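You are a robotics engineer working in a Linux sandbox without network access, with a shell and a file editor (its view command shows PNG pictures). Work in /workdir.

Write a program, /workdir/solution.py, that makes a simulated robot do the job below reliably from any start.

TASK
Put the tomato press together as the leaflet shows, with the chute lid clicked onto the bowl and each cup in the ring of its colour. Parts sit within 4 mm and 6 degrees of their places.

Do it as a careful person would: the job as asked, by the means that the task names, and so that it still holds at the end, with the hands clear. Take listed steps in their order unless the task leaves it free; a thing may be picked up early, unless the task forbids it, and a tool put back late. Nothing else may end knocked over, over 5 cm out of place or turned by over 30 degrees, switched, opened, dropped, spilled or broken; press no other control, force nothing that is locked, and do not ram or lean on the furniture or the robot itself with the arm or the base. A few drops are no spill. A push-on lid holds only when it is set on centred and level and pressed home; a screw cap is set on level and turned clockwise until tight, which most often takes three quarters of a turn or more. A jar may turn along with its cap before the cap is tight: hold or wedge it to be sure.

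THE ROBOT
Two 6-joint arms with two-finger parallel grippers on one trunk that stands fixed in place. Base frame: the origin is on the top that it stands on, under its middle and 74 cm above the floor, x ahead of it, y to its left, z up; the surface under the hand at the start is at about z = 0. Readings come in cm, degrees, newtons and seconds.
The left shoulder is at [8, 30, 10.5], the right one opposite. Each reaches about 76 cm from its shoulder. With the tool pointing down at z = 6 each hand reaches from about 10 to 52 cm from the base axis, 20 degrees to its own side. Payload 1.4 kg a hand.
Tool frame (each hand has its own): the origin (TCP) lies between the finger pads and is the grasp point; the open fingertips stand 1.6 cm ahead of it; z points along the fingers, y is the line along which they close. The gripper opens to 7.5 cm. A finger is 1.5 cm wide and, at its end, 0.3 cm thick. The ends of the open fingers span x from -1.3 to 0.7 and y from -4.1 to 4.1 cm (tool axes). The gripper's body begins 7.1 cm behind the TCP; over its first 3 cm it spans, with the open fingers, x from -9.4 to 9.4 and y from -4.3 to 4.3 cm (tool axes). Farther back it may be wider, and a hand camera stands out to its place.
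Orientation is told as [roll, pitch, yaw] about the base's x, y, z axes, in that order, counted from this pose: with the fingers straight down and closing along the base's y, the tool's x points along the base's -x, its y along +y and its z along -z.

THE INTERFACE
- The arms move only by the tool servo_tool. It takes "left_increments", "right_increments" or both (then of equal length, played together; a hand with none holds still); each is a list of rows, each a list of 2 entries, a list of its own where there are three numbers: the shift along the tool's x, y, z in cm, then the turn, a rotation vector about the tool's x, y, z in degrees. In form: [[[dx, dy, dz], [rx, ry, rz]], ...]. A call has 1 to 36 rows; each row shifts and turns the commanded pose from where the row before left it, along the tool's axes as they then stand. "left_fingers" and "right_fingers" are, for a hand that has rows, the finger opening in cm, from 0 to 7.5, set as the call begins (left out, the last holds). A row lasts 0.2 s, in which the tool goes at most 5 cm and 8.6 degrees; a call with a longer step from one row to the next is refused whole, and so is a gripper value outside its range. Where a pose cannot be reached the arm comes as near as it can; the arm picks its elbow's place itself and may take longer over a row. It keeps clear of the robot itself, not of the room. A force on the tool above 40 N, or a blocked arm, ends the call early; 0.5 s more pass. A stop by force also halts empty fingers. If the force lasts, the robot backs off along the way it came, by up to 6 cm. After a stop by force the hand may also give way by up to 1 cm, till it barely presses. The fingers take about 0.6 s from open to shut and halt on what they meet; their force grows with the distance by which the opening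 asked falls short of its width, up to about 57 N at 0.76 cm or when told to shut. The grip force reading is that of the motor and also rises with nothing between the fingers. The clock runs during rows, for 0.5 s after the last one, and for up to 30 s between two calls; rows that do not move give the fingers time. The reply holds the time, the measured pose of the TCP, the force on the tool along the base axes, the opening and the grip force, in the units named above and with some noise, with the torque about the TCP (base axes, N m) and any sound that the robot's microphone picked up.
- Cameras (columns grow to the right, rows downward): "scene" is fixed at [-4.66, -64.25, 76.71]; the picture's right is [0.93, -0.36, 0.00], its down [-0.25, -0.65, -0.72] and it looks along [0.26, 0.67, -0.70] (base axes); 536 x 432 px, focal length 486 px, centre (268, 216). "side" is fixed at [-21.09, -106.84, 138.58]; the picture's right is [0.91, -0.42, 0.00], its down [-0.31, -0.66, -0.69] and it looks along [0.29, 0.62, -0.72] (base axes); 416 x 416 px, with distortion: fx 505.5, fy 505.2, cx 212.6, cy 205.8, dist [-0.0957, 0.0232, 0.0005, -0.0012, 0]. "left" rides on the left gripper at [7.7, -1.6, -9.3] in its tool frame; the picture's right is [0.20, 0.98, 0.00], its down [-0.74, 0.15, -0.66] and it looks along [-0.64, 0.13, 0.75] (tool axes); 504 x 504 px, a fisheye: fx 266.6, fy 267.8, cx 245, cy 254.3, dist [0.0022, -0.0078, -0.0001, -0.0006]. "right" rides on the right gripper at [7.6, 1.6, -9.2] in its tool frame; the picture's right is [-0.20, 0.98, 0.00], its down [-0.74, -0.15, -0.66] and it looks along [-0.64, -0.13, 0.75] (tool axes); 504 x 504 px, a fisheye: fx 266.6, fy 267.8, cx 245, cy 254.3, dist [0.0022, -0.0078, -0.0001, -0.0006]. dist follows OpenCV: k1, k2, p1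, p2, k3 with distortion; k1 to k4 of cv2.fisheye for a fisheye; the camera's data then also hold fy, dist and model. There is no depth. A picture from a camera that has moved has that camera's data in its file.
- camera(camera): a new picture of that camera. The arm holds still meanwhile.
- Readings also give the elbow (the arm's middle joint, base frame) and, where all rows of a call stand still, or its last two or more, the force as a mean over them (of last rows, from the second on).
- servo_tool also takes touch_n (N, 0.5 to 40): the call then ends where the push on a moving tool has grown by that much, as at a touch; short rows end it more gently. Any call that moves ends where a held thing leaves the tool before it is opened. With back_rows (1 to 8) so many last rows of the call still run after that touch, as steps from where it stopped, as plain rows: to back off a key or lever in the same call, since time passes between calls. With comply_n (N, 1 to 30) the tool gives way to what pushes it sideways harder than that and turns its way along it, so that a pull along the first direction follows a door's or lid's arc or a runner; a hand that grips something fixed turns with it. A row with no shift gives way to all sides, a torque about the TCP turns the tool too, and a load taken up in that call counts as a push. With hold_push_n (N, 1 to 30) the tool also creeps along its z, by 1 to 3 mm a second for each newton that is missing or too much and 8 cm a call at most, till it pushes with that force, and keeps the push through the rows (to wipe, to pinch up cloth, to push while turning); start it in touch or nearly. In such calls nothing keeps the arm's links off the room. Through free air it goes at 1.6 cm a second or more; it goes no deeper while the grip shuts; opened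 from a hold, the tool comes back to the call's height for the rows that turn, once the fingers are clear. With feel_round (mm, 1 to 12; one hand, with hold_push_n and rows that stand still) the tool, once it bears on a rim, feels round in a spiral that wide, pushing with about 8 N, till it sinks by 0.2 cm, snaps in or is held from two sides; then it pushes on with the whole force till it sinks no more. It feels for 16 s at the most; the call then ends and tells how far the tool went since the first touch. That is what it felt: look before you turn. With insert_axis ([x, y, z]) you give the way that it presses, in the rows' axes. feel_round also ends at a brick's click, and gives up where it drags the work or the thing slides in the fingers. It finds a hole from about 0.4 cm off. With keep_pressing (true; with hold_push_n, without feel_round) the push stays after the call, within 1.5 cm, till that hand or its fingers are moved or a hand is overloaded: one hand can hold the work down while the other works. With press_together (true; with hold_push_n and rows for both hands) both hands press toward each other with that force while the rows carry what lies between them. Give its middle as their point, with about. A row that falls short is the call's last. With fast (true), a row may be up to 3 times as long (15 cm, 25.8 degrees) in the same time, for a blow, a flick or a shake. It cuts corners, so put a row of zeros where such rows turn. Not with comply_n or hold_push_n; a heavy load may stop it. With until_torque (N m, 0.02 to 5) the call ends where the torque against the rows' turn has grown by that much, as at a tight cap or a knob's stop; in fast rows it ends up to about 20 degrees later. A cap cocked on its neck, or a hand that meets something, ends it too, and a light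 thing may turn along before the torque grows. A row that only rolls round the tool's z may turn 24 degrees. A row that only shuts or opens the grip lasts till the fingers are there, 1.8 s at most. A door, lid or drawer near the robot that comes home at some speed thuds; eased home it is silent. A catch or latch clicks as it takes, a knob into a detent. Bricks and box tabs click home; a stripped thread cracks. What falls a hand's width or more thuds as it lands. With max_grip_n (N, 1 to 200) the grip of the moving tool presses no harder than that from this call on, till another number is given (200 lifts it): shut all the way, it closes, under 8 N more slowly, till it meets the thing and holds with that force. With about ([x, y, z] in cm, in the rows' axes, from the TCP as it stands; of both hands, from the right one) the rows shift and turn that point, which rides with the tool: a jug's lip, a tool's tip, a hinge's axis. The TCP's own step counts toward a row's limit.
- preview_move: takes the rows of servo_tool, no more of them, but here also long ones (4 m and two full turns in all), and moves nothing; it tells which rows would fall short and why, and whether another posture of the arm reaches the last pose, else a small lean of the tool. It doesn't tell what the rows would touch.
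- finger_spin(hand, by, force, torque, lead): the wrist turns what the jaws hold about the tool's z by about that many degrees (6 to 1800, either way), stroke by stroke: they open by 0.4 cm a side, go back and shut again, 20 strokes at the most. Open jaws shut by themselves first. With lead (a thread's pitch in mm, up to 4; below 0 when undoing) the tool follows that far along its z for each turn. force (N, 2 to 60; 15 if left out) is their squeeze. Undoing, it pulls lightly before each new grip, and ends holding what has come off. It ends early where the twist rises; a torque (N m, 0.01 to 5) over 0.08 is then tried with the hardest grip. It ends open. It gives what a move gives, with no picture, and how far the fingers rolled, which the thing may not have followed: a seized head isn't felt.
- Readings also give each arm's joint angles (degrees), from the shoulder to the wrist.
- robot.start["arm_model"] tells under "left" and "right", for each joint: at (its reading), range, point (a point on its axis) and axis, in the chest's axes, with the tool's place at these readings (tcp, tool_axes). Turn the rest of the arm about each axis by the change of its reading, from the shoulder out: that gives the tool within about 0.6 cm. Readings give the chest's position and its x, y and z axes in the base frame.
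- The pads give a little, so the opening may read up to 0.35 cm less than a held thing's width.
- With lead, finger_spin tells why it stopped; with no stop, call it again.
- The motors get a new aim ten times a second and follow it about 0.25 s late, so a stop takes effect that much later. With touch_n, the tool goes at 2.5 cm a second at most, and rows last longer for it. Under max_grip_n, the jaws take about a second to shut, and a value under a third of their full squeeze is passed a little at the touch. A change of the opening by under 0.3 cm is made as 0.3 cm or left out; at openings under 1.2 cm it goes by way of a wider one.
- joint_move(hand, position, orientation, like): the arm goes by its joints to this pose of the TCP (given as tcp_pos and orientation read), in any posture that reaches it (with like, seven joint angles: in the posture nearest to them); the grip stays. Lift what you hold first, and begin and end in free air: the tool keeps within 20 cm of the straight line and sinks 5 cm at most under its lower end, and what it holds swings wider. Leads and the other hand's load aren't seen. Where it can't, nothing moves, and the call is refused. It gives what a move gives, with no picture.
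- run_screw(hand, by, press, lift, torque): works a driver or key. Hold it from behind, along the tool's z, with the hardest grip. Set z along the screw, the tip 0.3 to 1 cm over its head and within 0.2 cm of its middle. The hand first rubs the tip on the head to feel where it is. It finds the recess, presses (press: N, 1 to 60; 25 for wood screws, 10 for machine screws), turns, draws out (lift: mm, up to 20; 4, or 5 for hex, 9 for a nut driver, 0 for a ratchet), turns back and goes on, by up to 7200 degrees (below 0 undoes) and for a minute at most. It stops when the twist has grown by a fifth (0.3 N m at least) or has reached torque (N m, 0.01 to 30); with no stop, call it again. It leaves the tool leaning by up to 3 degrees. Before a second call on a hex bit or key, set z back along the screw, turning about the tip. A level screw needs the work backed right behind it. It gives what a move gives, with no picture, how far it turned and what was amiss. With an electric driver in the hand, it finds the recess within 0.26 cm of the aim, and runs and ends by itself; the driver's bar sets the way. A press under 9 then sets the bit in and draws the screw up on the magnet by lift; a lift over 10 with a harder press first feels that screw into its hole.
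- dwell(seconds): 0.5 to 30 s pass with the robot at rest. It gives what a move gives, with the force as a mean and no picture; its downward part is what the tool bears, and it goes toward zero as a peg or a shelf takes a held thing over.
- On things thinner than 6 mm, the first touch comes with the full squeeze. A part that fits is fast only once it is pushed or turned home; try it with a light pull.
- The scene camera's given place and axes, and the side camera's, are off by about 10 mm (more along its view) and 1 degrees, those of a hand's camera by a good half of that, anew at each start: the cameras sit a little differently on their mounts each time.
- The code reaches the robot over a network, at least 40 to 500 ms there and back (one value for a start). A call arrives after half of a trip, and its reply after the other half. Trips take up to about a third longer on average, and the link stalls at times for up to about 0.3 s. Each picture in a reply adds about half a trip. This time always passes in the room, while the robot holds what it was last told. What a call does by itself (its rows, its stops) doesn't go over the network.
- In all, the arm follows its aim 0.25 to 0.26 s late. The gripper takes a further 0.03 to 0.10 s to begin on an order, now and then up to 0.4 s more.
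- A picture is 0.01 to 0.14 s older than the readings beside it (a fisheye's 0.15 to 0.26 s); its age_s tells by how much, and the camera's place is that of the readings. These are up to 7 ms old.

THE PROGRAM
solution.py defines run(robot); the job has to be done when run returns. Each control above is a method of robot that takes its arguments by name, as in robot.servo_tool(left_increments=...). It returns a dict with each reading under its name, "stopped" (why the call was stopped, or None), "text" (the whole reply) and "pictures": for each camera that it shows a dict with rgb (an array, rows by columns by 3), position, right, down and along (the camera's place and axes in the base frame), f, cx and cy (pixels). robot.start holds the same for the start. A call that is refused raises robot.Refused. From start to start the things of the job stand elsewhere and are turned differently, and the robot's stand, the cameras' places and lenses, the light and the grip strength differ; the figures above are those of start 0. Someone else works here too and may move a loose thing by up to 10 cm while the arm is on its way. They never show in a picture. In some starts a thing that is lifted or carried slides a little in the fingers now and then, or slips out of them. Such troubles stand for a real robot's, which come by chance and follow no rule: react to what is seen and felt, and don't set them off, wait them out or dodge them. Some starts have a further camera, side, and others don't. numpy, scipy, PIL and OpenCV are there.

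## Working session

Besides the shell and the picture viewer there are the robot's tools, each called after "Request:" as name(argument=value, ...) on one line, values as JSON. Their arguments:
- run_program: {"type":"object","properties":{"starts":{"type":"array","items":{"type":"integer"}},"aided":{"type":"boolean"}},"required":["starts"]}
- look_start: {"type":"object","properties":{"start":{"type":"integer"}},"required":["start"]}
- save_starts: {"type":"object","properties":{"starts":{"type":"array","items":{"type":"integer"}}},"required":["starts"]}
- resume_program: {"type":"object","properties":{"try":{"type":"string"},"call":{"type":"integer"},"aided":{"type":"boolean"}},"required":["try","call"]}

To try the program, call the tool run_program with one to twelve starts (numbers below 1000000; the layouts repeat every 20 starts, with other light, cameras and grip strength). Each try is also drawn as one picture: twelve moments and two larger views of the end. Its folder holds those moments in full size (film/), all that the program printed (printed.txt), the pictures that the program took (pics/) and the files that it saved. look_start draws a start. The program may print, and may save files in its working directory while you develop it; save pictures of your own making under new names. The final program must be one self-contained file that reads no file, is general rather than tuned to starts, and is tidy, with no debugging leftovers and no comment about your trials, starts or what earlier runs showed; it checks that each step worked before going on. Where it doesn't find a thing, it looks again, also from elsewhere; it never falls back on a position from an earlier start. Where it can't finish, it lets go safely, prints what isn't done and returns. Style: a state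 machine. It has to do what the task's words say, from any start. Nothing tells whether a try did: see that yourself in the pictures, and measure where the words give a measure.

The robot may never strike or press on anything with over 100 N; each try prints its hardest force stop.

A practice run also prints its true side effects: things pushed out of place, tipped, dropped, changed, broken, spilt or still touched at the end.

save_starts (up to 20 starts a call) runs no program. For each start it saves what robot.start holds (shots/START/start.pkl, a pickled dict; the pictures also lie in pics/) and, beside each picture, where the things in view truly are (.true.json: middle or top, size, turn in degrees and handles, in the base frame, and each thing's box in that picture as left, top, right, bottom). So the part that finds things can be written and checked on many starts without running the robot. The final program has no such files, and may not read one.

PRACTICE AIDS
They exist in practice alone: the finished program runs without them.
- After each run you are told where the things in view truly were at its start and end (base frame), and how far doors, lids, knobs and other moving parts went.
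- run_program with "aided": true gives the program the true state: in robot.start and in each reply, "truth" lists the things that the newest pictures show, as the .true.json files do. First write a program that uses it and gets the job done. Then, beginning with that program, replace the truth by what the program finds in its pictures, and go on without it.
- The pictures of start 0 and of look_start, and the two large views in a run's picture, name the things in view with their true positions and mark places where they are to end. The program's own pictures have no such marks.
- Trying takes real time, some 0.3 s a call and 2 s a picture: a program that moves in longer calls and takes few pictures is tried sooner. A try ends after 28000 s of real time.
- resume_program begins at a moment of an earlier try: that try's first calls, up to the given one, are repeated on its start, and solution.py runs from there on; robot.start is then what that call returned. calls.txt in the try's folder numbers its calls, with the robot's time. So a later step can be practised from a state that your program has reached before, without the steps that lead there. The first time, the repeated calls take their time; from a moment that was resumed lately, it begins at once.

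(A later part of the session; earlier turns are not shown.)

```bash
cd /workdir && sed -n 1790,2396p solution.py
```

```text
LIGHT_PUSH = 3
CLICK_PUSHES = (12, 17, 22, 27, 32)
FEELING = [(radius, 0) for radius in (0.1, 0.2, 0.3, 0.4)]
FEELING += [(0.15, sign * turn) for turn in (0.7, 1.4, 2.1, 2.8) for sign in (1, -1)]
TRIES_A_GRIP, RESEATINGS, PATIENCE = 4, 2, 14


class Job:
    """Each state is a method that returns the next one."""

    def __init__(self, robot):
        self.robot, belief = robot, Belief()
        self.scene = Scene(belief)
        self.arms = {name: Arm(robot, name, belief) for name in SIDES}
        self.arm, self.view, self.plan, self.taken = self.arms["right"], None, None, None
        self.todo, self.done, self.undone = [], [], []
        self.lookouts, self.shunned, self.setbacks, self.reseatings = list(LOOKOUTS), [], 0, 0

    def run(self, state):
        while state is not None:
            try:
                state = state()
            except Stopped as why:
                state = self.setback(f"the arm was stopped: {why}", self.recover)

    # What the states share

    @property
    def step(self):
        return self.todo[0]

    @property
    def part(self):
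        return self.scene.things[self.step.part]

    @property
    def hold(self):
        return self.plan.hold

    @property
    def holding(self):
        return bool(self.todo) and self.part.holder is self.arm

    @property
    def squashed(self):
        """Whether a soft ring is oval in the fingers, as it is unless something in it holds them apart."""
        return self.hold.shut > 0 and self.arm.width < self.hold.shut + 0.17

    def setback(self, what, state):
        """Goes on with that state, unless this step has gone wrong too often."""
        print(f"{self.step.part}: {what}" if self.todo else what)
        self.setbacks += 1
        if self.setbacks > PATIENCE + 4:
            return self.report
        return self.give_up if self.setbacks == PATIENCE else state

    def other(self, arm):
        return next(other for other in self.arms.values() if other is not arm)

    def parked(self, arm):
        """The arm waits swung outward, and the more so where the things show that the table goes on."""
        edge = max(apply(t.world, t.points)[:, 1].dot(arm.side).max() for t in self.scene.known())
        return tucked(-80 if edge > 51 else -35)

    def room(self, arm, later=False):
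        """What the arm has to keep clear of: the other one is parked, unless for now it holds a part out."""
        other = self.other(arm)
        return Room(self.scene, arm, other, None if self.scene.carries(other) and not later else self.parked(other))

    def plan_for(self, arm, step, near=None):
        return best_plan(self.room(arm), self.room(arm, later=True), step, self.shunned, near)

    def take_arm(self, arm):
        """Parks the other arm unless it holds a part, and works on with this one."""
        self.arm = self.other(arm)
        if np.abs(self.arm.q - self.parked(self.arm)).max() > 3 and not self.scene.carries(self.arm):
            self.go(self.parked(self.arm))
        self.arm = arm

    def way_to(self, posture, width):
        room = Room(self.scene, self.arm, self.other(self.arm))
        return room.route(posture, width, 2.0) or room.route(posture, width, 1.0)

    def go(self, posture, opening=None):
        way = self.way_to(posture, max(self.arm.width, opening or 0))
        if way is None:
            raise Stopped("there is no clear way")
        self.arm.travel(way, fingers=opening)

    def lift(self):
        """Raises the hand a little, and until the part in it is clear of all that stands round it."""
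        rise = clear_height(self.scene, self.part, self.part.world) - self.part.world[2, 3] if self.holding else 0
        self.arm.glide(raised(self.arm.world, max(rise, 2)), free=rise < 4)

    def hand_over(self, given):
        """The hand that has held the part out by this plan lets go of it, draws back, and is parked."""
        giver = given.arm
        giver.set_fingers(given.hold.width + given.hold.gape)
        giver.weight = 0
        giver.glide(shift(*self.part.world[:3, :3] @ given.away * 6) @ giver.world, free=False)
        self.take_arm(self.arm)

    def look(self, watched=None, reach=NEAR):
        """Takes a picture and follows the things near the hand in it; tells whether the watched one is there."""
        scene, arm = self.scene, self.arm
        self.view, missed = arm.look(), []
        seen = None if watched is None else scene.follow(arm, self.view, watched, unsure=True)
        for thing in scene.known():
            near = norm((thing.world - arm.world)[:3, 3]) < reach and (thing.name not in TRAYS or reach > NEAR)
            if near and thing is not watched and scene.follow(arm, self.view, thing) is False:
                missed.append(thing)
        for thing in missed:
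            if thing.astray and scene.follow(arm, self.view, thing, unsure=True):
                continue
            if thing.holder is None and thing.name not in TRAYS:
                scene.find(arm, self.view, thing, MOVED_AT_MOST)
        return seen

    def look_from(self, postures, watched=None, reach=ALL_ROUND):
        """Looks from the first of these postures that is well clear of everything and has a clear way to it."""
        arm = self.arm
        roomy = self.room(arm).gaps(np.array(postures), arm.width).min(1) > 2
        ways = (self.way_to(posture, arm.width) for posture in itertools.compress(postures, roomy))
        if way := next(filter(None, ways), None):
            arm.travel(way)
        return self.look(watched, reach)

    def look_better(self, thing, others=()):
        """Looks at a thing from that posture, close by or among the others, which shows it best."""
        arm, here, shown = self.arm, self.arm.q, []
        postures = np.array([*self.room(arm).detours(here, (-6, -3, 0, 5)), *others])
        for arm.q in postures:
            M, blockers = inv(arm.camera) @ thing.world, self.scene.blockers(arm, thing)
            shown.append(Outline(self.view, thing.solids, M, blockers).weight.sum() * unit(M[:3, 3])[2])
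        arm.q = here
        return self.look_from(postures[np.argsort(shown)[::-1]], thing, NEAR)

    def look_closely(self, thing):
        """Seeks a thing from close above, where it shows how it lies; tells whether it was found."""
        middle = apply(thing.world, thing.middle)
        arm = min(self.arms.values(), key=lambda arm: norm(middle - arm.root[:3, 3]))
        bearing = heading(middle - arm.root[:3, 3])
        postures = arm.posture_for(np.array([
            pose(rot_z(bearing + turn) @ rot_y(-tilt) @ TOOL_DOWN, middle) @ shift(0, 0, -back)
            for back in (7, 11, 16) for tilt in (5, 25) for turn in (0, -40, 40, -80, 80)]))
        self.take_arm(arm)
        self.look_better(thing, postures[leeway(postures) > 2])
        return self.scene.find(arm, self.view, thing, fallen=True)

    def look_into_bowl(self, ring):
        """Seeks a ring where the bowl's wall would hide it; tells whether it was found."""
        bowl, last = self.scene.things["bowl"], ring.pose
        if bowl.pose is None:
            return False
        self.scene.put(ring, None, raised(bowl.world, 0.5), FALLEN)
        ring.astray = True
        if found := self.look_closely(ring):
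            return found
        ring.pose, ring.astray = last, True
        return False

    def search(self, thing):
        """Looks for a thing in the last picture, from above, and from the lookouts; tells whether it was found."""
        scene, known = self.scene, thing.pose is not None
        if known and scene.find(self.arm, self.view, thing, MOVED_AT_MOST, fallen=True):
            return True
        if thing.flat and self.look_into_bowl(thing):
            return True
        lookouts = [(self.arm.name, facing(self.arm, thing))] if known else []
        lookouts += [(name, [posture]) for name, posture in LOOKOUTS if name == self.arm.name]
        lookouts += [(name, [posture]) for name, posture in LOOKOUTS if name != self.arm.name and not self.holding]
        for name, postures in lookouts:
            self.take_arm(self.arms[name])
            seen = self.look_from(postures, thing if known else None)
            if scene.find(self.arm, self.view, thing, fallen=True) or seen:
                return True
        return False

    def cheapest(self, step, start=None):
        """The best plan of either arm that has a way to the part, as it stands or if it stood at start."""
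        part, stands = self.part, (self.part.pose, self.part.holder)
        if start is not None:
            part.pose, part.holder = start, None
        plans = filter(None, (self.plan_for(arm, step) for arm in self.arms.values() if arm is not part.holder))
        best = next((plan for plan in sorted(plans, key=lambda plan: plan.cost) if self.room(plan.arm).route(
            plan.arm.posture_for(plan.before(part, STAND_OFF)), plan.hold.width + plan.hold.gape, 1.0)), None)
        part.pose, part.holder = stands
        return best

    def cheapest_of(self, steps, start=None):
        """The best plan, and its step, for any of some steps that are given with what they cost later on."""
        ways = [(cost + plan.cost, (plan, step)) for cost, step in steps if (plan := self.cheapest(step, start))]
        return min(ways, key=lambda way: way[0], default=(0, None))[1]

    def stopovers(self, places, tilt, turns):
        """Steps that leave the part at these places, tilted away from a shoulder or so many degrees off that way."""
        poses = [(cost, shift(*place[:3, 3]), heading((place - arm.root)[:2, 3]) + turn)
                 for cost, place in places for turn in turns for arm in self.arms.values()]
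        return [(cost, self.step.set_aside(self.scene.base, at @ self.part.resting(rot_z(turn) @ rot_y(tilt))))
                for cost, at, turn in poses]

    def by_way_of(self, way, otherwise):
        """Goes on with this plan and its step before the present one, or else with the other state."""
        if not way:
            return otherwise
        self.plan, step = way
        self.todo.insert(0, step)
        return self.reach

    def over_seat(self, height, x=0.0, y=0.0, turn=0.0):
        """The tool's pose that holds the part as it is to sit, at this height over its seat."""
        seat = seat_of(self.scene, self.step) @ spin(2, self.plan.turn + turn)
        return shift(x, y, height) @ seat @ inv(self.part.pose)

    def off_seat(self, step):
        """The pose of a step's part in the axes of its seat."""
        return inv(seat_of(self.scene, step)) @ self.scene.things[step.part].world

    def height(self):
        return self.part.world[2, 3] - seat_of(self.scene, self.step)[2, 3]

    def misfit(self, step):
        """How far a step's part is off its seat, as a share of what is allowed."""
        off = self.off_seat(step)
        turn = abs(wrap(heading(off[:, 0]) * 360 / step.period)) * step.period / 360
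        return max(norm(off[:2, 3]) / 0.4, abs(off[2, 3]) / 0.45, tilt_of(off) / 5, turn / 5.5)

    def clicked(self):
        return "snap" in self.arm.heard or "click" in self.arm.heard

    def disturbed(self):
        """The finished steps whose parts have been moved off their seats since."""
        parts = [self.scene.things[step.part] for step in self.done]
        return [step for step, part in zip(self.done, parts)
                if part.pose is None or self.scene.loose(part) and self.misfit(step) > 2]

    def still_there(self):
        """Takes a picture of the part where it stands, and finds its turn anew; tells whether it is there."""
        if self.part.features:
            self.scene.doubt(self.part, TURNED)
        return self.look(self.part)

    def still_held(self):
        """Takes a picture; tells whether it and the fingers' opening show the part in the hand."""
        arm, part, hold = self.arm, self.part, self.hold
        part.solids = part.shape
        if self.squashed:
            part.squash(part.pose[1, :3], arm.width)
        self.look(part)
        if hold.shut:
            seen = self.scene.colour_shows(arm, self.view, part, inv(arm.mount) @ part.pose, FAINT_COLOUR)
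            return seen and norm((part.pose @ self.plan.grip)[:3, 3]) < 1.2
        return 0.3 * hold.width < arm.width < hold.width + 0.8

    def missing(self, what):
        """Goes on to seek the part."""
        self.part.holder, self.part.pose, self.part.astray = None, self.part.world, True
        return self.setback(what, self.seek)

    # The states

    def rise(self):
        """Both hands rise from the table."""
        for arm in self.arms.values():
            self.scene.fit_fingers(arm, View(self.robot.start["pictures"][arm.name]))
            tool, across = forward(arm.side, arm.q), rot_z(-arm.side * arm.q[0])[:, 1]
            lifted = pose(rot(-15 * across) @ tool[:3, :3], tool[:3, 3] + 7 * UP)
            arm.travel([inverse(arm.side, lifted), tucked(arm.q[0])])
            arm.align_aim(tucked(15))
        return self.survey

    def survey(self):
        """Looks over the table from one lookout after another, until every thing is found."""
        scene, trays_too = self.scene, len(LOOKOUTS) - len(self.lookouts) < 4
        missing = [thing for thing in scene.things.values() if thing.pose is None]
        if not self.lookouts or not any(trays_too or thing.name not in TRAYS for thing in missing):
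            return self.begin
        name, posture = self.lookouts.pop(0)
        self.arm = self.arms[name]
        if self.other(self.arm).q[0] > 30 or self.other(self.arm).q[1] > -20:
            self.other(self.arm).travel([tucked(15)])
        self.arm.travel([posture])
        self.view = self.arm.look()
        scene.fit_fingers(self.arm, self.view)
        for thing in scene.known():
            scene.follow(self.arm, self.view, thing)
        for thing in missing:
            scene.find(self.arm, self.view, thing)
        return self.survey

    def begin(self):
        """Lays the steps out for the base as it was found."""
        self.todo, self.lookouts = leaflet_steps(math.copysign(1, self.scene.red_side)), None
        if self.scene.base.pose is None:
            print("The base of the press was not found.")
            return self.report
        return self.choose

    def choose(self):
        """Picks the next step, and the arm and the grip for it."""
        again = self.disturbed()
        self.done = [step for step in self.done if step not in again]
        self.todo = again + [step for step in self.todo if not step.aside]
        if self.todo and self.part.pose is None:
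            self.part.astray = True
        if self.scene.astray():
            return self.seek
        if not self.todo:
            return self.finish
        if not self.step.clicks and self.misfit(self.step) < 1:
            self.scene.put(self.part, self.scene.base, self.part.world, SET_DOWN)
            return self.tick_off
        if self.step.brinks and self.misfit(dataclasses.replace(self.step, period=10)) < 1:
            return self.turn_back
        if self.part.flat and tilt_of(self.part.world) > 120:
            return self.turn_over
        self.plan = self.cheapest(self.step)
        return self.reach if self.plan else self.setback("no grip takes it from where it is to its seat", self.relay)

    def seek(self):
        """Seeks the things that aren't where they were thought to be; with a part in the hand, only the base."""
        base = self.scene.base
        for thing in [base] if self.holding else self.scene.astray():
            if thing.astray and not self.search(thing):
                print(f"The {thing.name} was not found.")
                thing.astray = False
                if thing is not base:
                    thing.pose = thing.holder = None
                if thing is base or self.todo and thing is self.part:
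                    return self.give_up
            elif thing.flat:
                self.look_closely(thing)
        if self.holding:
            return self.carry
        return self.setback("not all is where it was seen", self.seek) if self.scene.astray() else self.choose

    def relay(self):
        """Finds a pose on the table by way of which the part can get to its seat.

        A part that has fallen over may have to be let go leaning, or first be laid down another way round."""
        step, part, base = self.step, self.part, self.scene.base
        upright = tilt_of(part.world) < 35 or not part.lying_tilts()
        onward = [(plan.cost, place) for place in free_places(self.scene, part, 5)
                  if (plan := self.cheapest(step, place))]
        stands = [(cost, step.set_aside(base, place, step.period if upright else 10)) for cost, place in onward]
        way = self.cheapest_of(stands)
        if not way and not upright:
            leans = self.stopovers(onward[:3], part.safe_lean(), [0])
            lying = min(part.lying_tilts(), key=lambda tilt: abs(tilt - tilt_of(part.world)))
            way = self.cheapest_of(leans)
            for _, lay in self.stopovers(onward[:3], lying, [0, 50, -50, 100, -100]):
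                if not way and (plan := self.cheapest(lay)) and self.cheapest_of(leans[:2], seat_of(self.scene, lay)):
                    way = plan, lay
        return self.by_way_of(way, self.turn_over if part.flat else self.look_again)

    def turn_back(self):
        """A part that sits on its seat, but is turned too far, is put right where it is."""
        step = self.step.turn_back(heading(self.off_seat(self.step)[:, 0]))
        return self.setback("it is turned on its seat", self.by_way_of(self.cheapest_of([(0, step)]), self.relay))

    def turn_over(self):
        """A ring that can only be taken from its foot is turned over by passing it from hand to hand."""
        offers = [(0, self.step.offer(self.scene.base, at)) for at in MEETINGS]
        return self.by_way_of(self.cheapest_of(offers), self.reseat)

    def reseat(self):
        """A ring that no grip reaches in the bowl comes to lie otherwise when the bowl is lifted and set on again."""
        ring, bowl = self.part, self.scene.things["bowl"]
        inside = norm(apply(inv(bowl.world) @ ring.world, ring.middle) - bowl.middle) < bowl.foot
        if not inside or self.reseatings == RESEATINGS:
            return self.look_again
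        self.todo.insert(0, next(step for step in self.done if step.part == bowl.name))
        self.done.remove(self.step)
        self.reseatings, self.shunned, ring.pose, ring.holder = self.reseatings + 1, [], None, None
        self.plan = self.cheapest(self.step)
        return self.reach if self.plan else self.choose

    def look_again(self):
        """A part that no grip reaches may stand otherwise than it seemed."""
        if self.setbacks > TRIES_A_GRIP:
            return self.give_up
        self.look_closely(self.part)
        return self.setback("it has been looked at anew", self.choose)

    def reach(self):
        """Goes to the part, and sees from close by whether the grip still suits it."""
        arm, part = self.plan.arm, self.part
        self.take_arm(arm)
        self.go(arm.posture_for(self.plan.before(part, STAND_OFF)), self.hold.width + self.hold.gape)
        seen = self.still_there()
        if seen is None:
            seen = self.look_better(part)
        if not seen:
            return self.missing("it isn't where it was")
        step = dataclasses.replace(self.step, holds=[self.hold])
        self.plan = self.plan_for(arm, step, arm.world)
        if self.plan is None:
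            return self.setback("this hand can't take it as it stands", self.choose)
        way = gap(arm.world, self.plan.before(part, STAND_OFF))
        if norm(way[:3]) > 2.5 or norm(way[3:]) > 15:
            self.go(arm.posture_for(self.plan.before(part, STAND_OFF)))
        return self.grasp

    def grasp(self):
        """Lowers the fingers over the part, shuts them and lifts it."""
        step, arm, part, plan, hold = self.step, self.arm, self.part, self.plan, self.hold
        arm.glide(plan.before(part, 1.2), speed=1)
        if self.still_there() is False:
            return self.missing("it isn't where it was")
        arm.settle(plan.before(part, 0.6), np.zeros(3), 0.15, tries=4)
        arm.glide(plan.on(part), free=False)
        if norm((arm.world - plan.on(part))[:3, 3]) > 0.9:
            arm.glide(plan.before(part, STAND_OFF), free=False)
            self.shunned.append(plan.grip)
            return self.setback("the fingers met it", self.reach)
        arm.settle(plan.on(part), np.zeros(3), 0.12, tries=2)
        arm.set_fingers(hold.shut)
        given = self.taken if self.scene.carries(self.other(arm)) else None
        self.plan = self.taken = plan.righted()
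        self.scene.put(part, arm, part.world @ plan.grip @ inv(self.plan.grip), IN_HAND)
        arm.weight, arm.weight_at = step.weight, apply(part.pose, part.middle)
        if step.in_place:
            arm.glide(self.over_seat(0), speed=0.3, free=False)
            return self.release
        if given:
            self.hand_over(given)
        if self.squashed:
            arm.set_fingers(hold.firm)
        self.lift()
        arm.heard = ""
        if self.still_held():
            return self.carry
        self.shunned.append(plan.grip)
        return self.lost

    def carry(self):
        """Takes the part to over its seat."""
        plan, planned = plan_as_held(self.room(self.arm), self.step, self.plan), self.part.pose
        if plan is None:
            return self.setback("as it is held, it can't be set on its seat", self.set_down)
        self.plan, seat = plan, seat_of(self.scene, self.step)
        self.go(self.arm.posture_for(self.over_seat(hover_height(self.scene, self.step))))
        if not self.still_held():
            return self.lost
        if self.step.offered:
            self.shunned = []
            return self.choose
        if self.scene.base.astray or norm((seat_of(self.scene, self.step) - seat)[:3, 3]) > 3:
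            return self.setback("the base has been moved", self.seek)
        slid = gap(planned, self.part.pose)
        if norm(slid[:3]) > 0.8 or norm(slid[3:]) > 8:
            return self.setback("it slid in the fingers", self.carry)
        return self.enter

    def enter(self):
        """Brings the part to just over its narrow fit, looks once more, and centres it."""
        step, arm, foot = self.step, self.arm, self.part.pose[:3, 3]
        if self.height() > step.entry + 3.5:
            arm.settle(self.over_seat(hover_height(self.scene, step) - 1), foot, 0.3)
        arm.glide(self.over_seat(step.entry + 0.8), speed=0.8)
        seat = seat_of(self.scene, step)
        if not self.still_held():
            return self.lost
        if self.scene.base.astray or norm((seat_of(self.scene, step) - seat)[:3, 3]) > 1.5:
            self.lift()
            return self.setback("the base has been moved", self.seek)
        arm.settle(self.over_seat(step.entry + 0.5), self.part.pose[:3, 3], 0.08)
        arm.heard = ""
        return self.lower

    def lower(self):
        """Lowers the part with a light push, first into its narrow fit and then down to its seat."""
        step, drop = self.step, self.plan.drop
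        for goal in sorted({max(step.entry - 1.2, drop), drop}, reverse=True):
            for push in (0, LIGHT_PUSH):
                if self.height() > goal + (0.25 if push else 0.1):
                    self.arm.glide(self.over_seat(goal), speed=0.4, free=False, push=push)
            if self.height() > goal + 0.5:
                return self.feel
        return self.press if step.clicks else self.release

    def feel(self):
        """The part bears on a rim: under a light push it is led round and turned until it sinks."""
        height = self.height()
        for radius, turn in FEELING:
            if turn and not self.step.play:
                break
            self.arm.glide(*(self.over_seat(height - 0.3, *rot_z(a)[:2, 0] * radius, turn * self.step.play)
                             for a in np.linspace(0, 360, 8)), free=False, push=LIGHT_PUSH)
            if self.height() < height - 0.3:
                self.scene.belief.turn(self.part, -(turn + 0.6 * np.sign(turn)) * self.step.play, 2)
                return self.lower
        return self.setback("it doesn't go onto its seat", self.recover)

    def press(self):
        """Pushes straight down, harder each time, until the part clicks."""
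        arm, tool = self.arm, self.over_seat(0)
        for push in CLICK_PUSHES:
            if not self.clicked():
                arm.glide(tool, free=False, push=push)
        arm.glide(arm.world, free=False)
        return self.release if self.clicked() else self.setback("it didn't click", self.recover)

    def release(self):
        """Opens the fingers and draws them off the part."""
        step, arm, part, scene = self.step, self.arm, self.part, self.scene
        away, turn = part.world[:3, :3] @ self.plan.away, heading(self.off_seat(step)[:, 0])
        rise = max(hover_height(scene, step) - self.height() - self.hold.depth - 3, 1)
        arm.set_fingers(self.hold.width + (self.hold.gape if step.aside else 0.8))
        arm.weight = 0
        scene.put(part, None if step.aside else scene.base, seat_of(scene, step) @ pose(rot_z(turn)), SET_DOWN)
        if 4 < tilt_of(part.world) < 35 and step.aside:
            scene.put(part, None, part.stood_up(), STANDING)
        scene.doubt(scene.things[step.host], JOSTLED)
        off = shift(*away * (self.hold.depth + 0.5)) @ arm.world
        with contextlib.suppress(Stopped):
            arm.glide(off, raised(off, rise), speed=0.8, free=False)
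        return self.check

    def check(self):
        """Sees whether the part sits on its seat; a ring's edges are so like its seat's that its colour must show."""
        step, part = self.step, self.part
        part.astray = part.flat
        seen = self.look(part) or self.look_better(part)
        if seen and (step.aside or (self.clicked() if step.clicks else self.misfit(step) < 1)):
            return self.tick_off
        self.shunned.append(self.plan.grip)
        if part.flat or not seen:
            return self.missing("it isn't plainly seen on its seat")
        return self.setback("it doesn't sit right", self.choose)

    def tick_off(self):
        """The step is done."""
        step, self.shunned = self.todo.pop(0), []
        if not step.aside:
            self.done.append(step)
            self.setbacks = 0
        return self.choose

    def lost(self):
        """The part is not in the fingers: it has fallen onto its seat, or onto the table."""
        part, arm = self.part, self.arm
        if norm(self.off_seat(self.step)[:2, 3]) < 1.5:
            return self.setback("it left the fingers over its seat", self.release)
        self.scene.put(part, None, part.stood_up(), STANDING)
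        arm.weight = 0
        arm.set_fingers(self.hold.width + self.hold.gape)
        self.look()
        return self.missing("it isn't in the fingers")

    def set_down(self):
        """Finds a free place on which the part can be set down, upright or else as it is held."""
        part, places = self.part, free_places(self.scene, self.part, 8)
        if self.step.aside and len(self.todo) > 1:
            self.todo.pop(0)
        rests = [part.resting(R) for R in [rot_x(180)] * part.flat + [part.world[:3, :3]]]
        for place in places + [shift(*place[:3, 3]) @ rest for rest in rests for place in places]:
            aside = self.step.set_aside(self.scene.base, place)
            if plan_as_held(self.room(self.arm), aside, self.plan):
                self.todo.insert(0, aside)
                return self.carry
        return self.report

    def recover(self):
        """The hand rises, looks, and takes the step up again; what keeps going wrong is tried with another grip."""
        with contextlib.suppress(Stopped):
            self.lift()
            self.arm.align_aim(self.arm.q)
        if self.lookouts is not None:
            return self.survey
        if not self.holding:
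            self.look()
            self.shunned += [self.plan.grip] if self.plan else []
            return self.choose
        if not self.still_held():
            return self.lost
        if self.setbacks % TRIES_A_GRIP:
            return self.carry
        self.shunned.append(self.plan.grip)
        return self.set_down

    def give_up(self):
        """Leaves the rest undone; a part that is held is set down first."""
        if self.taken and self.scene.carries(self.taken.arm):
            self.plan = self.taken
            self.take_arm(self.plan.arm)
        state = self.set_down() if self.holding else self.finish
        kept = 1 if state == self.carry else 0
        self.todo, self.undone = self.todo[:kept], self.undone + self.todo[kept:]
        return state

    def finish(self):
        """Both hands go clear, and a last look shows whether all is still in its place."""
        self.take_arm(self.arm)
        self.look_from(facing(self.arm, self.scene.base))
        if not self.undone and (self.scene.astray() or self.disturbed()):
            return self.setback("Something has been moved.", self.choose)
        return self.report

    def report(self):
        left = [step.part for step in self.undone + self.todo if not step.aside]
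        print("Not put in place: " + ", ".join(left) + "." if left else "The press is put together.")


def run(robot):
    job = Job(robot)
    job.run(job.rise)
```

```bash
cd /workdir && sed -n 1,120p solution.py; grep -n "#" solution.py | grep -i "start \|trial\|run \|earlier\|debug" | head
```

```text
"""Puts the tomato press together with two soft arms and their hand cameras.

The things are found by fitting the edges of their models to the pictures. One Kalman filter takes all the fits in,
and so also learns where the tools truly are. A state machine (Job) then takes the leaflet's steps in turn: it chooses
an arm and a grip, takes the part, centres it over its seat by sight, lowers it by feel, and checks how it sits.
"""

import contextlib
import copy
import dataclasses
import functools
import itertools
import math

import cv2
import numpy as np
from numpy.linalg import inv, norm
from scipy.spatial import ConvexHull
from scipy.spatial.distance import cdist
from scipy.spatial.transform import Rotation

# ---------------------------------------------------------------- geometry (cm, degrees)

UP = np.array([0.0, 0.0, 1.0])
TOOL_DOWN = np.diag([-1.0, 1.0, -1.0])


def unit(v):
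    v = np.asarray(v, float)
    return v / (norm(v, axis=-1, keepdims=True) + 1e-12)


def rot(v):
    """Rotation matrix of a rotation vector."""
    return cv2.Rodrigues(np.radians(np.asarray(v, float)))[0]


def rotvec(R):
    return np.degrees(Rotation.from_matrix(R[:3, :3]).as_rotvec())


def rot_x(a):
    return rot([a, 0, 0])


def rot_y(a):
    return rot([0, a, 0])


def rot_z(a):
    return rot([0, 0, a])


def pose(R=None, p=(0, 0, 0)):
    M = np.eye(4)
    if R is not None:
        M[:3, :3] = R
    M[:3, 3] = p
    return M


def shift(x, y, z):
    return pose(None, (x, y, z))


def apply(M, points):
    return np.asarray(points, float) @ M[:3, :3].T + M[:3, 3]


def wrap(a):
    return (a + 180.0) % 360.0 - 180.0


def heading(v):
    return math.degrees(math.atan2(v[1], v[0]))


def angle_between(a, b):
    return math.degrees(math.acos(np.clip(unit(a) @ unit(b), -1, 1)))


def turn_onto(a, b):
    """The least rotation that takes direction a to direction b."""
    return rot(unit(np.cross(a, b)) * angle_between(a, b))


def tilt_of(M):
    return angle_between(M[:3, 2], UP)


def nudge(M, d):
    """M moved in its own axes by a shift d[:3] and a turn d[3:]."""
    return M @ pose(rot(d[3:]), d[:3])


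def gap(A, B):
    """The nudge that takes A to B."""
    D = inv(A) @ B
    return np.r_[D[:3, 3], rotvec(D)]


def blend(A, B, s):
    turn = rotvec(A[:3, :3].T @ B[:3, :3])
    return pose(A[:3, :3] @ rot(turn * s), (1 - s) * A[:3, 3] + s * B[:3, 3])


# ---------------------------------------------------------------- solids and their visible edges

EDGE_STEP = 0.35
CREASE = math.cos(math.radians(35))


class Lathe:
    """A solid of revolution; its (r, z) profile runs anticlockwise and is closed."""

    def __init__(self, profile, frame=None, soft=(), hard=(), drawn=True):
        self.frame = np.eye(4) if frame is None else frame
        self.drawn = drawn
        self.a = np.array(profile, float)
        self.b = np.roll(self.a, -1, 0)
```

```bash
cd /workdir && grep -n "firm\|shut=" solution.py; grep -n "def squash" -A22 solution.py | head -60; grep -n "def set_fingers" -A22 solution.py; ls src; ls -d */ | head -30
```

```text
1446:    firm: float = 0     # and the narrower one with which it is carried if it gives
1530:             [Hold((0, 1.15), 0.87, 4.44, 1.1, (11, 14, 18, 22), shut=4.0, firm=3.3)],
2217:            arm.set_fingers(hold.firm)
916:    def squash(self, direction, width):
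917-        """A soft ring now shows only that wide along a direction in its axes, and longer across it."""
918-        turn, less = pose(rot_z(heading(direction))), 1 - width / (2 * self.radius)
919-        self.solids = transformed(self.shape, turn @ np.diag([1 - less, 1 + less / 2, 1, 1]) @ turn.T)
920-
921-    def lying_tilts(self):
922-        """The tilts at which it can lie on its side."""
923-        points = skin_of([s for s in self.shape if s in self.body or isinstance(s, Rib)], 0.3)[0]
924-        profile = np.c_[np.hypot(*points[:, :2].T), points[:, 2]]
925-        hull = ConvexHull(profile.round(1))
926-        sides = zip(hull.equations, profile[hull.simplices])
927-        return [heading((-z, r)) for (r, z, _), (a, b) in sides if r > 0.5 and norm(a - b) > 2]
928-
929-    def safe_lean(self):
930-        """A tilt from which it falls back onto its foot."""
931-        return min(0.6 * heading((self.middle[2], self.points[self.points[:, 2] < 0.1, 0].max())), 25)
932-
933-    def resting(self, R):
934-        """Its pose when it rests at this orientation, with its middle over the origin."""
935-        return pose(R, -np.r_[R[:2] @ self.middle, (self.points @ R[2]).min()])
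936-
937-    def stood_up(self):
938-        """The pose in which it would stand on the table, right under its present place."""
--
1834:    def squashed(self):
1835-        """Whether a soft ring is oval in the fingers, as it is unless something in it holds them apart."""
1836-        return self.hold.shut > 0 and self.arm.width < self.hold.shut + 0.17
1837-
1838-    def setback(self, what, state):
1839-        """Goes on with that state, unless this step has gone wrong too often."""
1840-        print(f"{self.step.part}: {what}" if self.todo else what)
1841-        self.setbacks += 1
1842-        if self.setbacks > PATIENCE + 4:
1843-            return self.report
1844-        return self.give_up if self.setbacks == PATIENCE else state
1845-
1846-    def other(self, arm):
1847-        return next(other for other in self.arms.values() if other is not arm)
1848-
1849-    def parked(self, arm):
1850-        """The arm waits swung outward, and the more so where the things show that the table goes on."""
1851-        edge = max(apply(t.world, t.points)[:, 1].dot(arm.side).max() for t in self.scene.known())
1852-        return tucked(-80 if edge > 51 else -35)
1853-
1854-    def room(self, arm, later=False):
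1855-        """What the arm has to keep clear of: the other one is parked, unless for now it holds a part out."""
1856-        other = self.other(arm)
1409:    def set_fingers(self, opening):
1410-        """If the tool is said to fall short meanwhile, the aim has taken on the tool's turn but kept its place."""
1411-        place = self.aim[:3, 3]
1412-        stopped = self.command([self.aim], opening)
1413-        if stopped == OUT_OF_REACH:
1414-            self.aim = pose(self.aim[:3, :3], place)
1415-        elif stopped:
1416-            self.command([self.aim], opening)
1417-        self.doubt_lag(0.2)
1418-
1419-
1420-def way_length(side, a, b):
1421-    """About how far the hand goes between two postures, with its turn counted in."""
1422-    tools = forward(side, np.linspace(a, b, 4))
1423-    return max(norm(np.diff(tools[:, :3, 3], axis=0), axis=1).sum(),
1424-               norm(rotvec(inv(tools[0]) @ tools[-1])) / 1.7, np.abs(a - b).max() / 2)
1425-
1426-
1427-# ---------------------------------------------------------------- grips and ways
1428-
1429-TURNS = np.arange(0, 360, 10)
1430-DROPS = np.array([0, 0.3, 0.5, 0.7, 0.9, 1.1])
1431-UNEASY = np.array([110, np.inf, np.inf, np.inf, 70, 130])
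a_geom.py
b_shapes.py
c_vision.py
d_parts.py
e_kin.py
f_belief.py
g_scene.py
h_arm.py
i_plan.py
j_job.py
dev/
out/
pics/
runs/
shots/
src/
start0/
```

```bash
cd /workdir && ls runs | tail -5; ls runs/$(ls runs | tail -1) | head -20; grep -n "def command" -A32 solution.py; grep -n "class Arm" -A28 solution.py
```

```text
055_start192
055_start193
055_start194
055_start195
055_start196
calls.txt
film
film.png
lags.jsonl
log.txt
look001.jpg
look002.jpg
look003.jpg
look004.jpg
look005.jpg
look006.jpg
look007.jpg
look008.jpg
look009.jpg
look010.jpg
look011.jpg
look012.jpg
look013.jpg
look014.jpg
look015.jpg
1312:    def command(self, tools, fingers=None):
1313-        """Sends the aim through these poses, a row or more for each; tells why it stopped, if it did."""
1314-        rows = []
1315-        for tool in tools:
1316-            whole = gap(self.aim, tool)
1317-            count = int(max(norm(whole[:3]) / 4.8, norm(whole[3:]) / 8.3)) + 1
1318-            for left in range(count, 0, -1):
1319-                step = gap(self.aim, blend(self.aim, tool, 1 / left)).round(6)
1320-                rows.append([step[:3].tolist(), step[3:].tolist()])
1321-                self.aim = nudge(self.aim, step)
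1322-        options = {} if fingers is None else {self.name + "_fingers": float(min(fingers, WIDE_OPEN))}
1323-        for k in range(0, len(rows), ROWS_A_CALL):
1324-            reply = self.robot.servo_tool(**{self.name + "_increments": rows[k:k + ROWS_A_CALL]}, **options)
1325-            self.read(reply)
1326-            self.heard += reply["text"].partition("heard:")[2].partition("\n")[0]
1327-            if reply["stopped"] or OUT_OF_REACH in reply["text"]:
1328-                self.aim = forward(self.side, self.q)
1329-                self.doubt_lag(0.5)
1330-                return reply["stopped"] or OUT_OF_REACH
1331-        return None
1332-
1333-    def doubt_lag(self, by):
1334-        self.lag_spread[:, 0, 0] += by ** 2
1335-
1336-    def follow(self, postures, free=True, push=0.0, fingers=None):
1337-        """Takes the joints through these readings, a row each, while it pushes down with that force.
1338-
1339-        In free air it learns how they lag."""
1340-        postures = np.array(postures)
1341-        steps, senses = np.diff(np.vstack([self.q, postures]), axis=0), [np.zeros(6)]
1342-        for step in steps:
1343-            senses.append(np.clip(senses[-1] + step / 0.12, -1, 1))
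1344-        sense, pull = np.array(senses[1:]), weight_pull(self.side, postures) / 30
830:class ArmModel:
831-    """Where a tool and its camera truly are at given readings of the joints."""
832-
833-    def __init__(self, name, belief):
834-        self.name, self.side, self.belief = name, SIDES[name], belief
835-        self.errors = np.zeros(len(ARM_SPREAD))
836-        belief.reset(self, sigmas(*ARM_SPREAD))
837-        s = self.side
838-        along = unit([-0.643, 0.1335 * s, 0.7542])
839-        right = unit(np.cross([-0.7385, 0.153 * s, -0.6565], along))
840-        self.drawn_mount = pose(np.array([right, np.cross(along, right), along]).T, (7.72, -1.58 * s, -9.3))
841-        self.root = shift(6, 30 * s, 0)
842-        self.q, self.width, self.seen_at = np.zeros(6), 7.5, np.zeros(6)
843-
844-    def correct(self, change):
845-        self.errors += change
846-
847-    def true_tool(self, q):
848-        e = self.errors
849-        tool = forward(self.side, q + e[JOINTS] + e[SAG] * weight_pull(self.side, q))
850-        return nudge(nudge(self.root, e[ROOT]) @ inv(self.root) @ tool, e[FLANGE] + e[PLAY])
851-
852-    def posture_for(self, tool):
853-        """The readings at which the tool truly has this pose."""
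854-        q = inverse(self.side, tool)
855-        for _ in range(3):
856-            q = inverse(self.side, forward(self.side, q) @ inv(self.true_tool(q)) @ tool)
857-        return q
858-
--
1289:class Arm(ArmModel):
1290-    """An arm whose soft joints are led by as much as their friction and their load hold them back."""
1291-
1292-    def __init__(self, robot, name, belief):
1293-        super().__init__(name, belief)
1294-        self.robot = robot
1295-        self.read(robot.start)
1296-        self.aim = forward(self.side, self.q)
1297-        self.drawn_mount = inv(self.aim) @ camera_pose(robot.start["pictures"][name])
1298-        self.lag, self.lag_spread = LAG.copy(), np.tile(sigmas(0.4, 0.1, 0.2, 0.1), (6, 1, 1))
1299-        self.weight, self.weight_at, self.heard = 0.0, np.zeros(3), ""
1300-
1301-    def read(self, reply):
1302-        roll, pitch, yaw = reply[self.name + "_orientation"]
1303-        tool = pose(rot_z(yaw) @ rot_y(pitch) @ rot_x(roll) @ TOOL_DOWN, reply[self.name + "_tcp_pos"])
1304-        self.q, self.width = inverse(self.side, tool), reply[self.name + "_gripper_width"]
1305-
1306-    def look(self):
1307-        picture = self.robot.camera(camera=self.name)["pictures"][self.name]
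1308-        self.q = inverse(self.side, camera_pose(picture) @ inv(self.drawn_mount))
1309-        self.loosen()
1310-        return View(picture)
1311-
1312-    def command(self, tools, fingers=None):
1313-        """Sends the aim through these poses, a row or more for each; tells why it stopped, if it did."""
1314-        rows = []
1315-        for tool in tools:
1316-            whole = gap(self.aim, tool)
1317-            count = int(max(norm(whole[:3]) / 4.8, norm(whole[3:]) / 8.3)) + 1
```

```bash
cd /workdir && grep -n "seal" runs/055_start195/log.txt | head -60; echo; sed -n 1,200p dev/stub.py | head -60; ls dev
```

```text
72:  look10#48 l True green cup 0.70/150 d0.06 a0.4; red cup 0.81/60 d0.50 a0.8; base 0.82/303 d0.18 a0.6; cage 0.67/278 d0.20 a0.3; seal 0.86/58 d0.03 a0.1
77:  look11#50 l True green cup 0.70/150 d0.04 a0.2; red cup 0.85/79 d0.19 a0.3; base 0.83/303 d0.09 a0.4; cage 0.67/278 d0.07 a0.2; seal 0.88/57 d0.04 a0.1
86:  look12#55 l True green cup 0.77/130 d0.34 a0.4; red cup 0.83/84 d0.10 a0.2; base 0.81/316 d0.08 a0.3; cage 0.69/292 d0.08 a0.1; seal 0.84/55 d0.02 a0.1
125:choose #75 seal 709s
127:reach #75 seal 712s
129:  look19#77 l True seal 0.87/112 d3.31 a0.2; green cup 0.82/76 d0.20 a0.9; red cup 0.65/32 d0.17 a0.5; base 0.76/105 d0.11 a0.2; bowl 0.67/18 d0.03 a0.2; cage 0.72/338 d0.09 a0.3; pusher 0.69/69 d0.23 a0.2
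132:grasp #78 seal 734s
134:  look20#80 l True seal 0.86/112 d1.75 a0.3; green cup 0.92/27 d0.20 a0.1; base 0.81/98 d0.15 a0.1; cage 0.68/327 d0.11 a0.2; pusher 0.67/114 d0.06 a0.3
141:  look21#87 l True seal 0.58/105 d0.12 a4.2; green cup 0.67/29 d0.12 a0.1; red cup 0.57/20 d0.15 a0.2; base 0.79/111 d0.10 a0.1; cage 0.67/362 d0.05 a0.1; pusher 0.68/102 d0.06 a0.2
143:carry #87 seal 783s
145:  look22#89 l True seal 0.57/102 d0.05 a0.7; green cup 0.82/31 d0.25 a0.2; red cup 0.68/91 d0.29 a0.1; base 0.75/190 d0.14 a0.4; bowl 0.71/286 d0.03 a0.2
148:enter #89 seal 806s
151:  look23#92 l True seal 0.71/79 d0.90 a1.4; green cup 0.84/35 d0.16 a0.1; red cup 0.72/112 d0.21 a0.4; base 0.77/202 d0.11 a0.1; bowl 0.70/246 d0.06 a0.3; lid 0.72/81 d0.06 a0.0; cage 0.72/122 d0.03 a0.1
155:lower #94 seal 837s
158:feel #96 seal 844s
163:!! seal: it doesn't go onto its seat
164:recover #100 seal 861s
166:  look24#102 l False seal 0.15/98 d0.94 a1.1 MISS; green cup 0.83/29 d0.09 a0.0; red cup 0.70/98 d0.15 a0.2; base 0.71/182 d0.09 a0.2; bowl 0.68/302 d0.02 a0.1; cage 0.74/159 d0.05 a0.0
168:lost #102 seal 877s
169:!! seal: it left the fingers over its seat
170:release #102 seal 877s
173:check #104 seal 880s
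174:  look25#105 l True seal 0.86/72 d0.65 a20.7; green cup 0.74/25 d0.04 a0.0; red cup 0.66/93 d0.10 a0.1; base 0.76/168 d0.10 a0.1; bowl 0.72/296 d0.04 a0.1
176:!! seal: it isn't plainly seen on its seat
177:seek #105 seal 887s
178:    find seal {'fallen': True} True 37.16 19.09 11.05 tilt 21
180:  look26#107 l True seal 0.87/72 d0.37 a14.2; seal 0.86/88 d0.10 a0.2; red cup 0.53/17 d0.04 a0.0; base 0.74/67 d0.05 a0.2; bowl 0.79/225 d0.05 a0.2
181:    find seal {'fallen': True} True 37.14 19.11 11.06 tilt 21
182:choose #107 seal 966s
184:reach #107 seal 973s
186:  look27#109 l True seal 0.88/84 d0.08 a20.7; seal 0.83/73 d0.03 a0.4; green cup 0.84/32 d0.04 a0.0; red cup 0.73/89 d0.14 a0.2; base 0.74/163 d0.05 a0.1; bowl 0.69/286 d0.02 a0.1; cage 0.73/183 d0.05 a0.1
188:grasp #109 seal 996s
190:  look28#111 l True seal 0.73/52 d0.14 a0.1; green cup 0.86/32 d0.05 a0.0; red cup 0.68/91 d0.06 a0.2; base 0.74/174 d0.06 a0.1; bowl 0.71/259 d0.02 a0.0; lid 0.73/103 d0.04 a0.0; cage 0.74/177 d0.03 a0.1
195:!! seal: the arm was stopped: stopped in row 9 (left hand): the held thing left the tool; the commanded pose is now the measured one
196:recover #115 seal 1019s
198:  look29#118 l True seal 0.76/75 d0.48 a1.5; green cup 0.85/30 d0.05 a0.0; red cup 0.67/97 d0.10 a0.1; base 0.75/177 d0.07 a0.2; bowl 0.67/306 d0.02 a0.0
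200:set_down #118 seal 1029s
201:carry #118 seal aside 1030s
203:  look30#120 l True seal 0.77/74 d0.18 a0.2; base 0.86/71 d0.14 a0.2; funnel 0.77/86 d0.12 a0.0; lid 0.78/91 d0.10 a0.1; auger 0.72/143 d0.13 a0.1
206:enter #120 seal aside 1049s
208:  look31#122 l True seal 0.77/74 d0.16 a0.1; base 0.87/67 d0.05 a0.1; funnel 0.74/78 d0.09 a0.1; lid 0.79/82 d0.05 a0.1; auger 0.77/141 d0.05 a0.1
212:lower #124 seal aside 1066s
213:release #124 seal aside 1066s
216:check #126 seal aside 1069s
217:  look32#127 l True seal 0.82/88 d0.32 a0.7; base 0.87/77 d0.13 a0.2; funnel 0.76/76 d0.07 a0.2; lid 0.82/106 d0.06 a0.2; auger 0.70/146 d0.06 a0.1
218:tick_off #127 seal aside 1076s
219:choose #127 seal 1076s
221:reach #127 seal 1080s
223:  look33#129 l True seal 0.84/108 d0.17 a0.2; base 0.89/110 d0.11 a0.3; funnel 0.58/34 d0.11 a0.1; lid 0.68/103 d0.04 a0.1; auger 0.73/151 d0.02 a0.2
225:grasp #129 seal 1095s
227:  look34#131 l True seal 0.87/107 d0.03 a0.1; base 0.96/77 d0.03 a0.1; funnel 0.63/15 d0.00 a0.0; lid 0.76/84 d0.03 a0.1; auger 0.72/155 d0.01 a0.1
234:  look35#138 l True seal 0.64/104 d0.15 a3.6; base 0.95/87 d0.11 a0.2; funnel 0.72/45 d0.14 a0.2; lid 0.70/82 d0.06 a0.1; auger 0.73/152 d0.09 a0.1
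236:carry #138 seal 1121s
238:  look36#140 l True seal 0.67/104 d0.02 a0.3; green cup 0.81/39 d0.05 a0.0; red cup 0.68/95 d0.15 a0.1; base 0.76/155 d0.07 a0.3; bowl 0.70/280 d0.02 a0.1
241:enter #140 seal 1141s
244:  look37#143 l True seal 0.83/63 d0.04 a5.0; green cup 0.88/42 d0.10 a0.2; red cup 0.71/92 d0.17 a0.5; base 0.72/168 d0.12 a0.0; bowl 0.72/235 d0.07 a0.1; lid 0.75/111 d0.06 a0.1; cage 0.73/195 d0.05 a0.1
247:lower #144 seal 1163s
249:release #145 seal 1166s
252:check #147 seal 1172s
253:  look38#148 l True seal 0.86/73 d0.11 a0.2; green cup 0.84/56 d0.13 a0.2; red cup 0.68/103 d0.14 a0.2; base 0.77/201 d0.04 a0.0; bowl 0.70/276 d0.02 a0.1; cage 0.74/252 d0.06 a0.0

import os
os.environ['OMP_NUM_THREADS']=os.environ['OPENBLAS_NUM_THREADS']='1'
exec(open('/workdir/dev/harness.py').read())
__pycache__
aug.pkl
augP.json
build.py
bundle.py
cam.py
cfg.json
col.pkl
cyc.py
det0.pkl
det13.pkl
dims.pkl
drop.py
drop2.py
drop3.py
e1.py
e2.py
e3.py
e4.py
e40.py
e41.py
e42.py
e5.py
e6.py
e7.py
e8.py
ed.py
ed1.py
exp.json
fing.pkl
fing.py
harness.py
inh.py
kin.py
kin0.py
lg.sh
lib.py
lint.py
lk.py
mont.py
off.py
pm.py
prev.py
prof.py
rob.py
stub.py
sv.py
t1.py
t10.py
t11.py
t12.py
t13.py
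t14.py
t15.py
t16.py
t17.py
t18.py
t19.py
t2.py
t20.py
t21.py
t22.py
t23.py
t24.py
t25.py
t26.py
t27.py
t28.py
t29.py
t3.py
t30.py
t31.py
t32.py
t33.py
t34.py
t35.py
t36.py
t37.py
t38.py
t4.py
t40.py
t41.py
t42.py
t43.py
t44.py
t45.py
t46.py
t47.py
t48.py
t49.py
t5.py
t50.py
t51.py
t52.py
t53.py
t54.py
t55.py
t56.py
t57.py
t58.py
t59.py
t6.py
t60.py
t61.py
t62.py
t63.py
t7.py
t8.py
t9.py
tr.py
v1.py
views.pkl
x1.py
x2.py
x3.py
x4.py
yaw.py
```

```bash
cd /workdir && sed -n 132,156p runs/055_start195/log.txt | cut -c1-260; echo; head -5 runs/055_start195/calls.txt | cut -c1-200; sed -n 80,95p runs/055_start195/calls.txt | cut -c1-220
```

```text
grasp #78 seal 734s
    move#79 l n4 err -0.00 -0.14 0.16 dq 0.5 F [-0.1, 0.8, 1.6] w 5.57
  look20#80 l True seal 0.86/112 d1.75 a0.3; green cup 0.92/27 d0.20 a0.1; base 0.81/98 d0.15 a0.1; cage 0.68/327 d0.11 a0.2; pusher 0.67/114 d0.06 a0.3
    move#81 l n5 err -0.07 -0.09 0.03 dq 0.3 F [-1.8, -2.3, -0.9] w 5.57
    move#82 l n4 err 0.05 -0.08 0.19 dq 0.5 F [0.4, -0.9, 1.7] w 5.57 push 0.0
    fingers 4.00 -> 3.97 0.4
    ## servo_tool {'left_fingers': 3.3} stopped in row 1 (left hand): the held thing left the tool; the commanded pose is now the measured one
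    fingers 3.30 -> 3.22 5.0
    move#86 l n5 err 0.02 -0.12 0.11 dq 0.3 F [-0.1, 0.6, -3.4] w 3.22
  look21#87 l True seal 0.58/105 d0.12 a4.2; green cup 0.67/29 d0.12 a0.1; red cup 0.57/20 d0.15 a0.2; base 0.79/111 d0.10 a0.1; cage 0.67/362 d0.05 a0.1; pusher 0.68/102 d0.06 a0.2
     inhand -0.07 -0.12 -0.15 -3.67 2.36 -0.08 | off seat -21.28 -7.98 -7.81 tilt 4.4 yaw -58.2
carry #87 seal 783s
    move#88 l n26 err -0.01 -0.09 -0.08 dq 0.3 F [0.4, -0.5, 2.5] w 3.22
  look22#89 l True seal 0.57/102 d0.05 a0.7; green cup 0.82/31 d0.25 a0.2; red cup 0.68/91 d0.29 a0.1; base 0.75/190 d0.14 a0.4; bowl 0.71/286 d0.03 a0.2
     inhand -0.08 -0.13 -0.15 -3.93 2.92 -0.15 | off seat 0.19 -0.02 6.89 tilt 0.5 yaw -30.3
  plan left tilt 14 drop 0.3 cost 15.1
enter #89 seal 806s
    move#90 l n3 err 0.00 0.03 0.17 dq 0.2 F [4.5, -1.6, 2.5] w 3.22
    move#91 l n6 err -0.00 -0.09 0.17 dq 0.3 F [4.0, -0.4, 2.3] w 4.12
  look23#92 l True seal 0.71/79 d0.90 a1.4; green cup 0.84/35 d0.16 a0.1; red cup 0.72/112 d0.21 a0.4; base 0.77/202 d0.11 a0.1; bowl 0.70/246 d0.06 a0.3; lid 0.72/81 d0.06 a0.0; cage 0.72/122 d0.03 a0.1
     inhand -0.09 -0.70 0.25 -3.14 1.78 -1.66 | off seat -0.21 -0.43 2.51 tilt 1.6 yaw -31.4
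    move#93 l n3 err -0.09 -0.15 -0.00 dq 0.3 F [-4.1, 2.5, 0.3] w 4.15
    move#94 l n2 err -0.03 0.08 -0.03 dq 0.2 F [-4.9, 1.9, 0.3] w 4.15
lower #94 seal 837s
    move#95 l n5 err -0.11 -0.05 1.44 dq 1.6 F [1.3, -1.0, 11.5] w 4.15 push 0

1 6.1 s servo_tool
2 7.2 s joint_move
3 12.2 s servo_tool
4 13.3 s joint_move
5 14.7 s servo_tool
80 264.2 s camera
81 268.8 s servo_tool
82 270.6 s servo_tool
83 272.0 s servo_tool
84 274.2 s servo_tool
85 275.1 s servo_tool
86 277.2 s servo_tool
87 277.5 s camera
88 287.5 s servo_tool
89 287.8 s camera
90 291.5 s servo_tool
91 294.2 s servo_tool
92 294.5 s camera
93 298.8 s servo_tool
94 300.3 s servo_tool
95 302.4 s servo_tool
```

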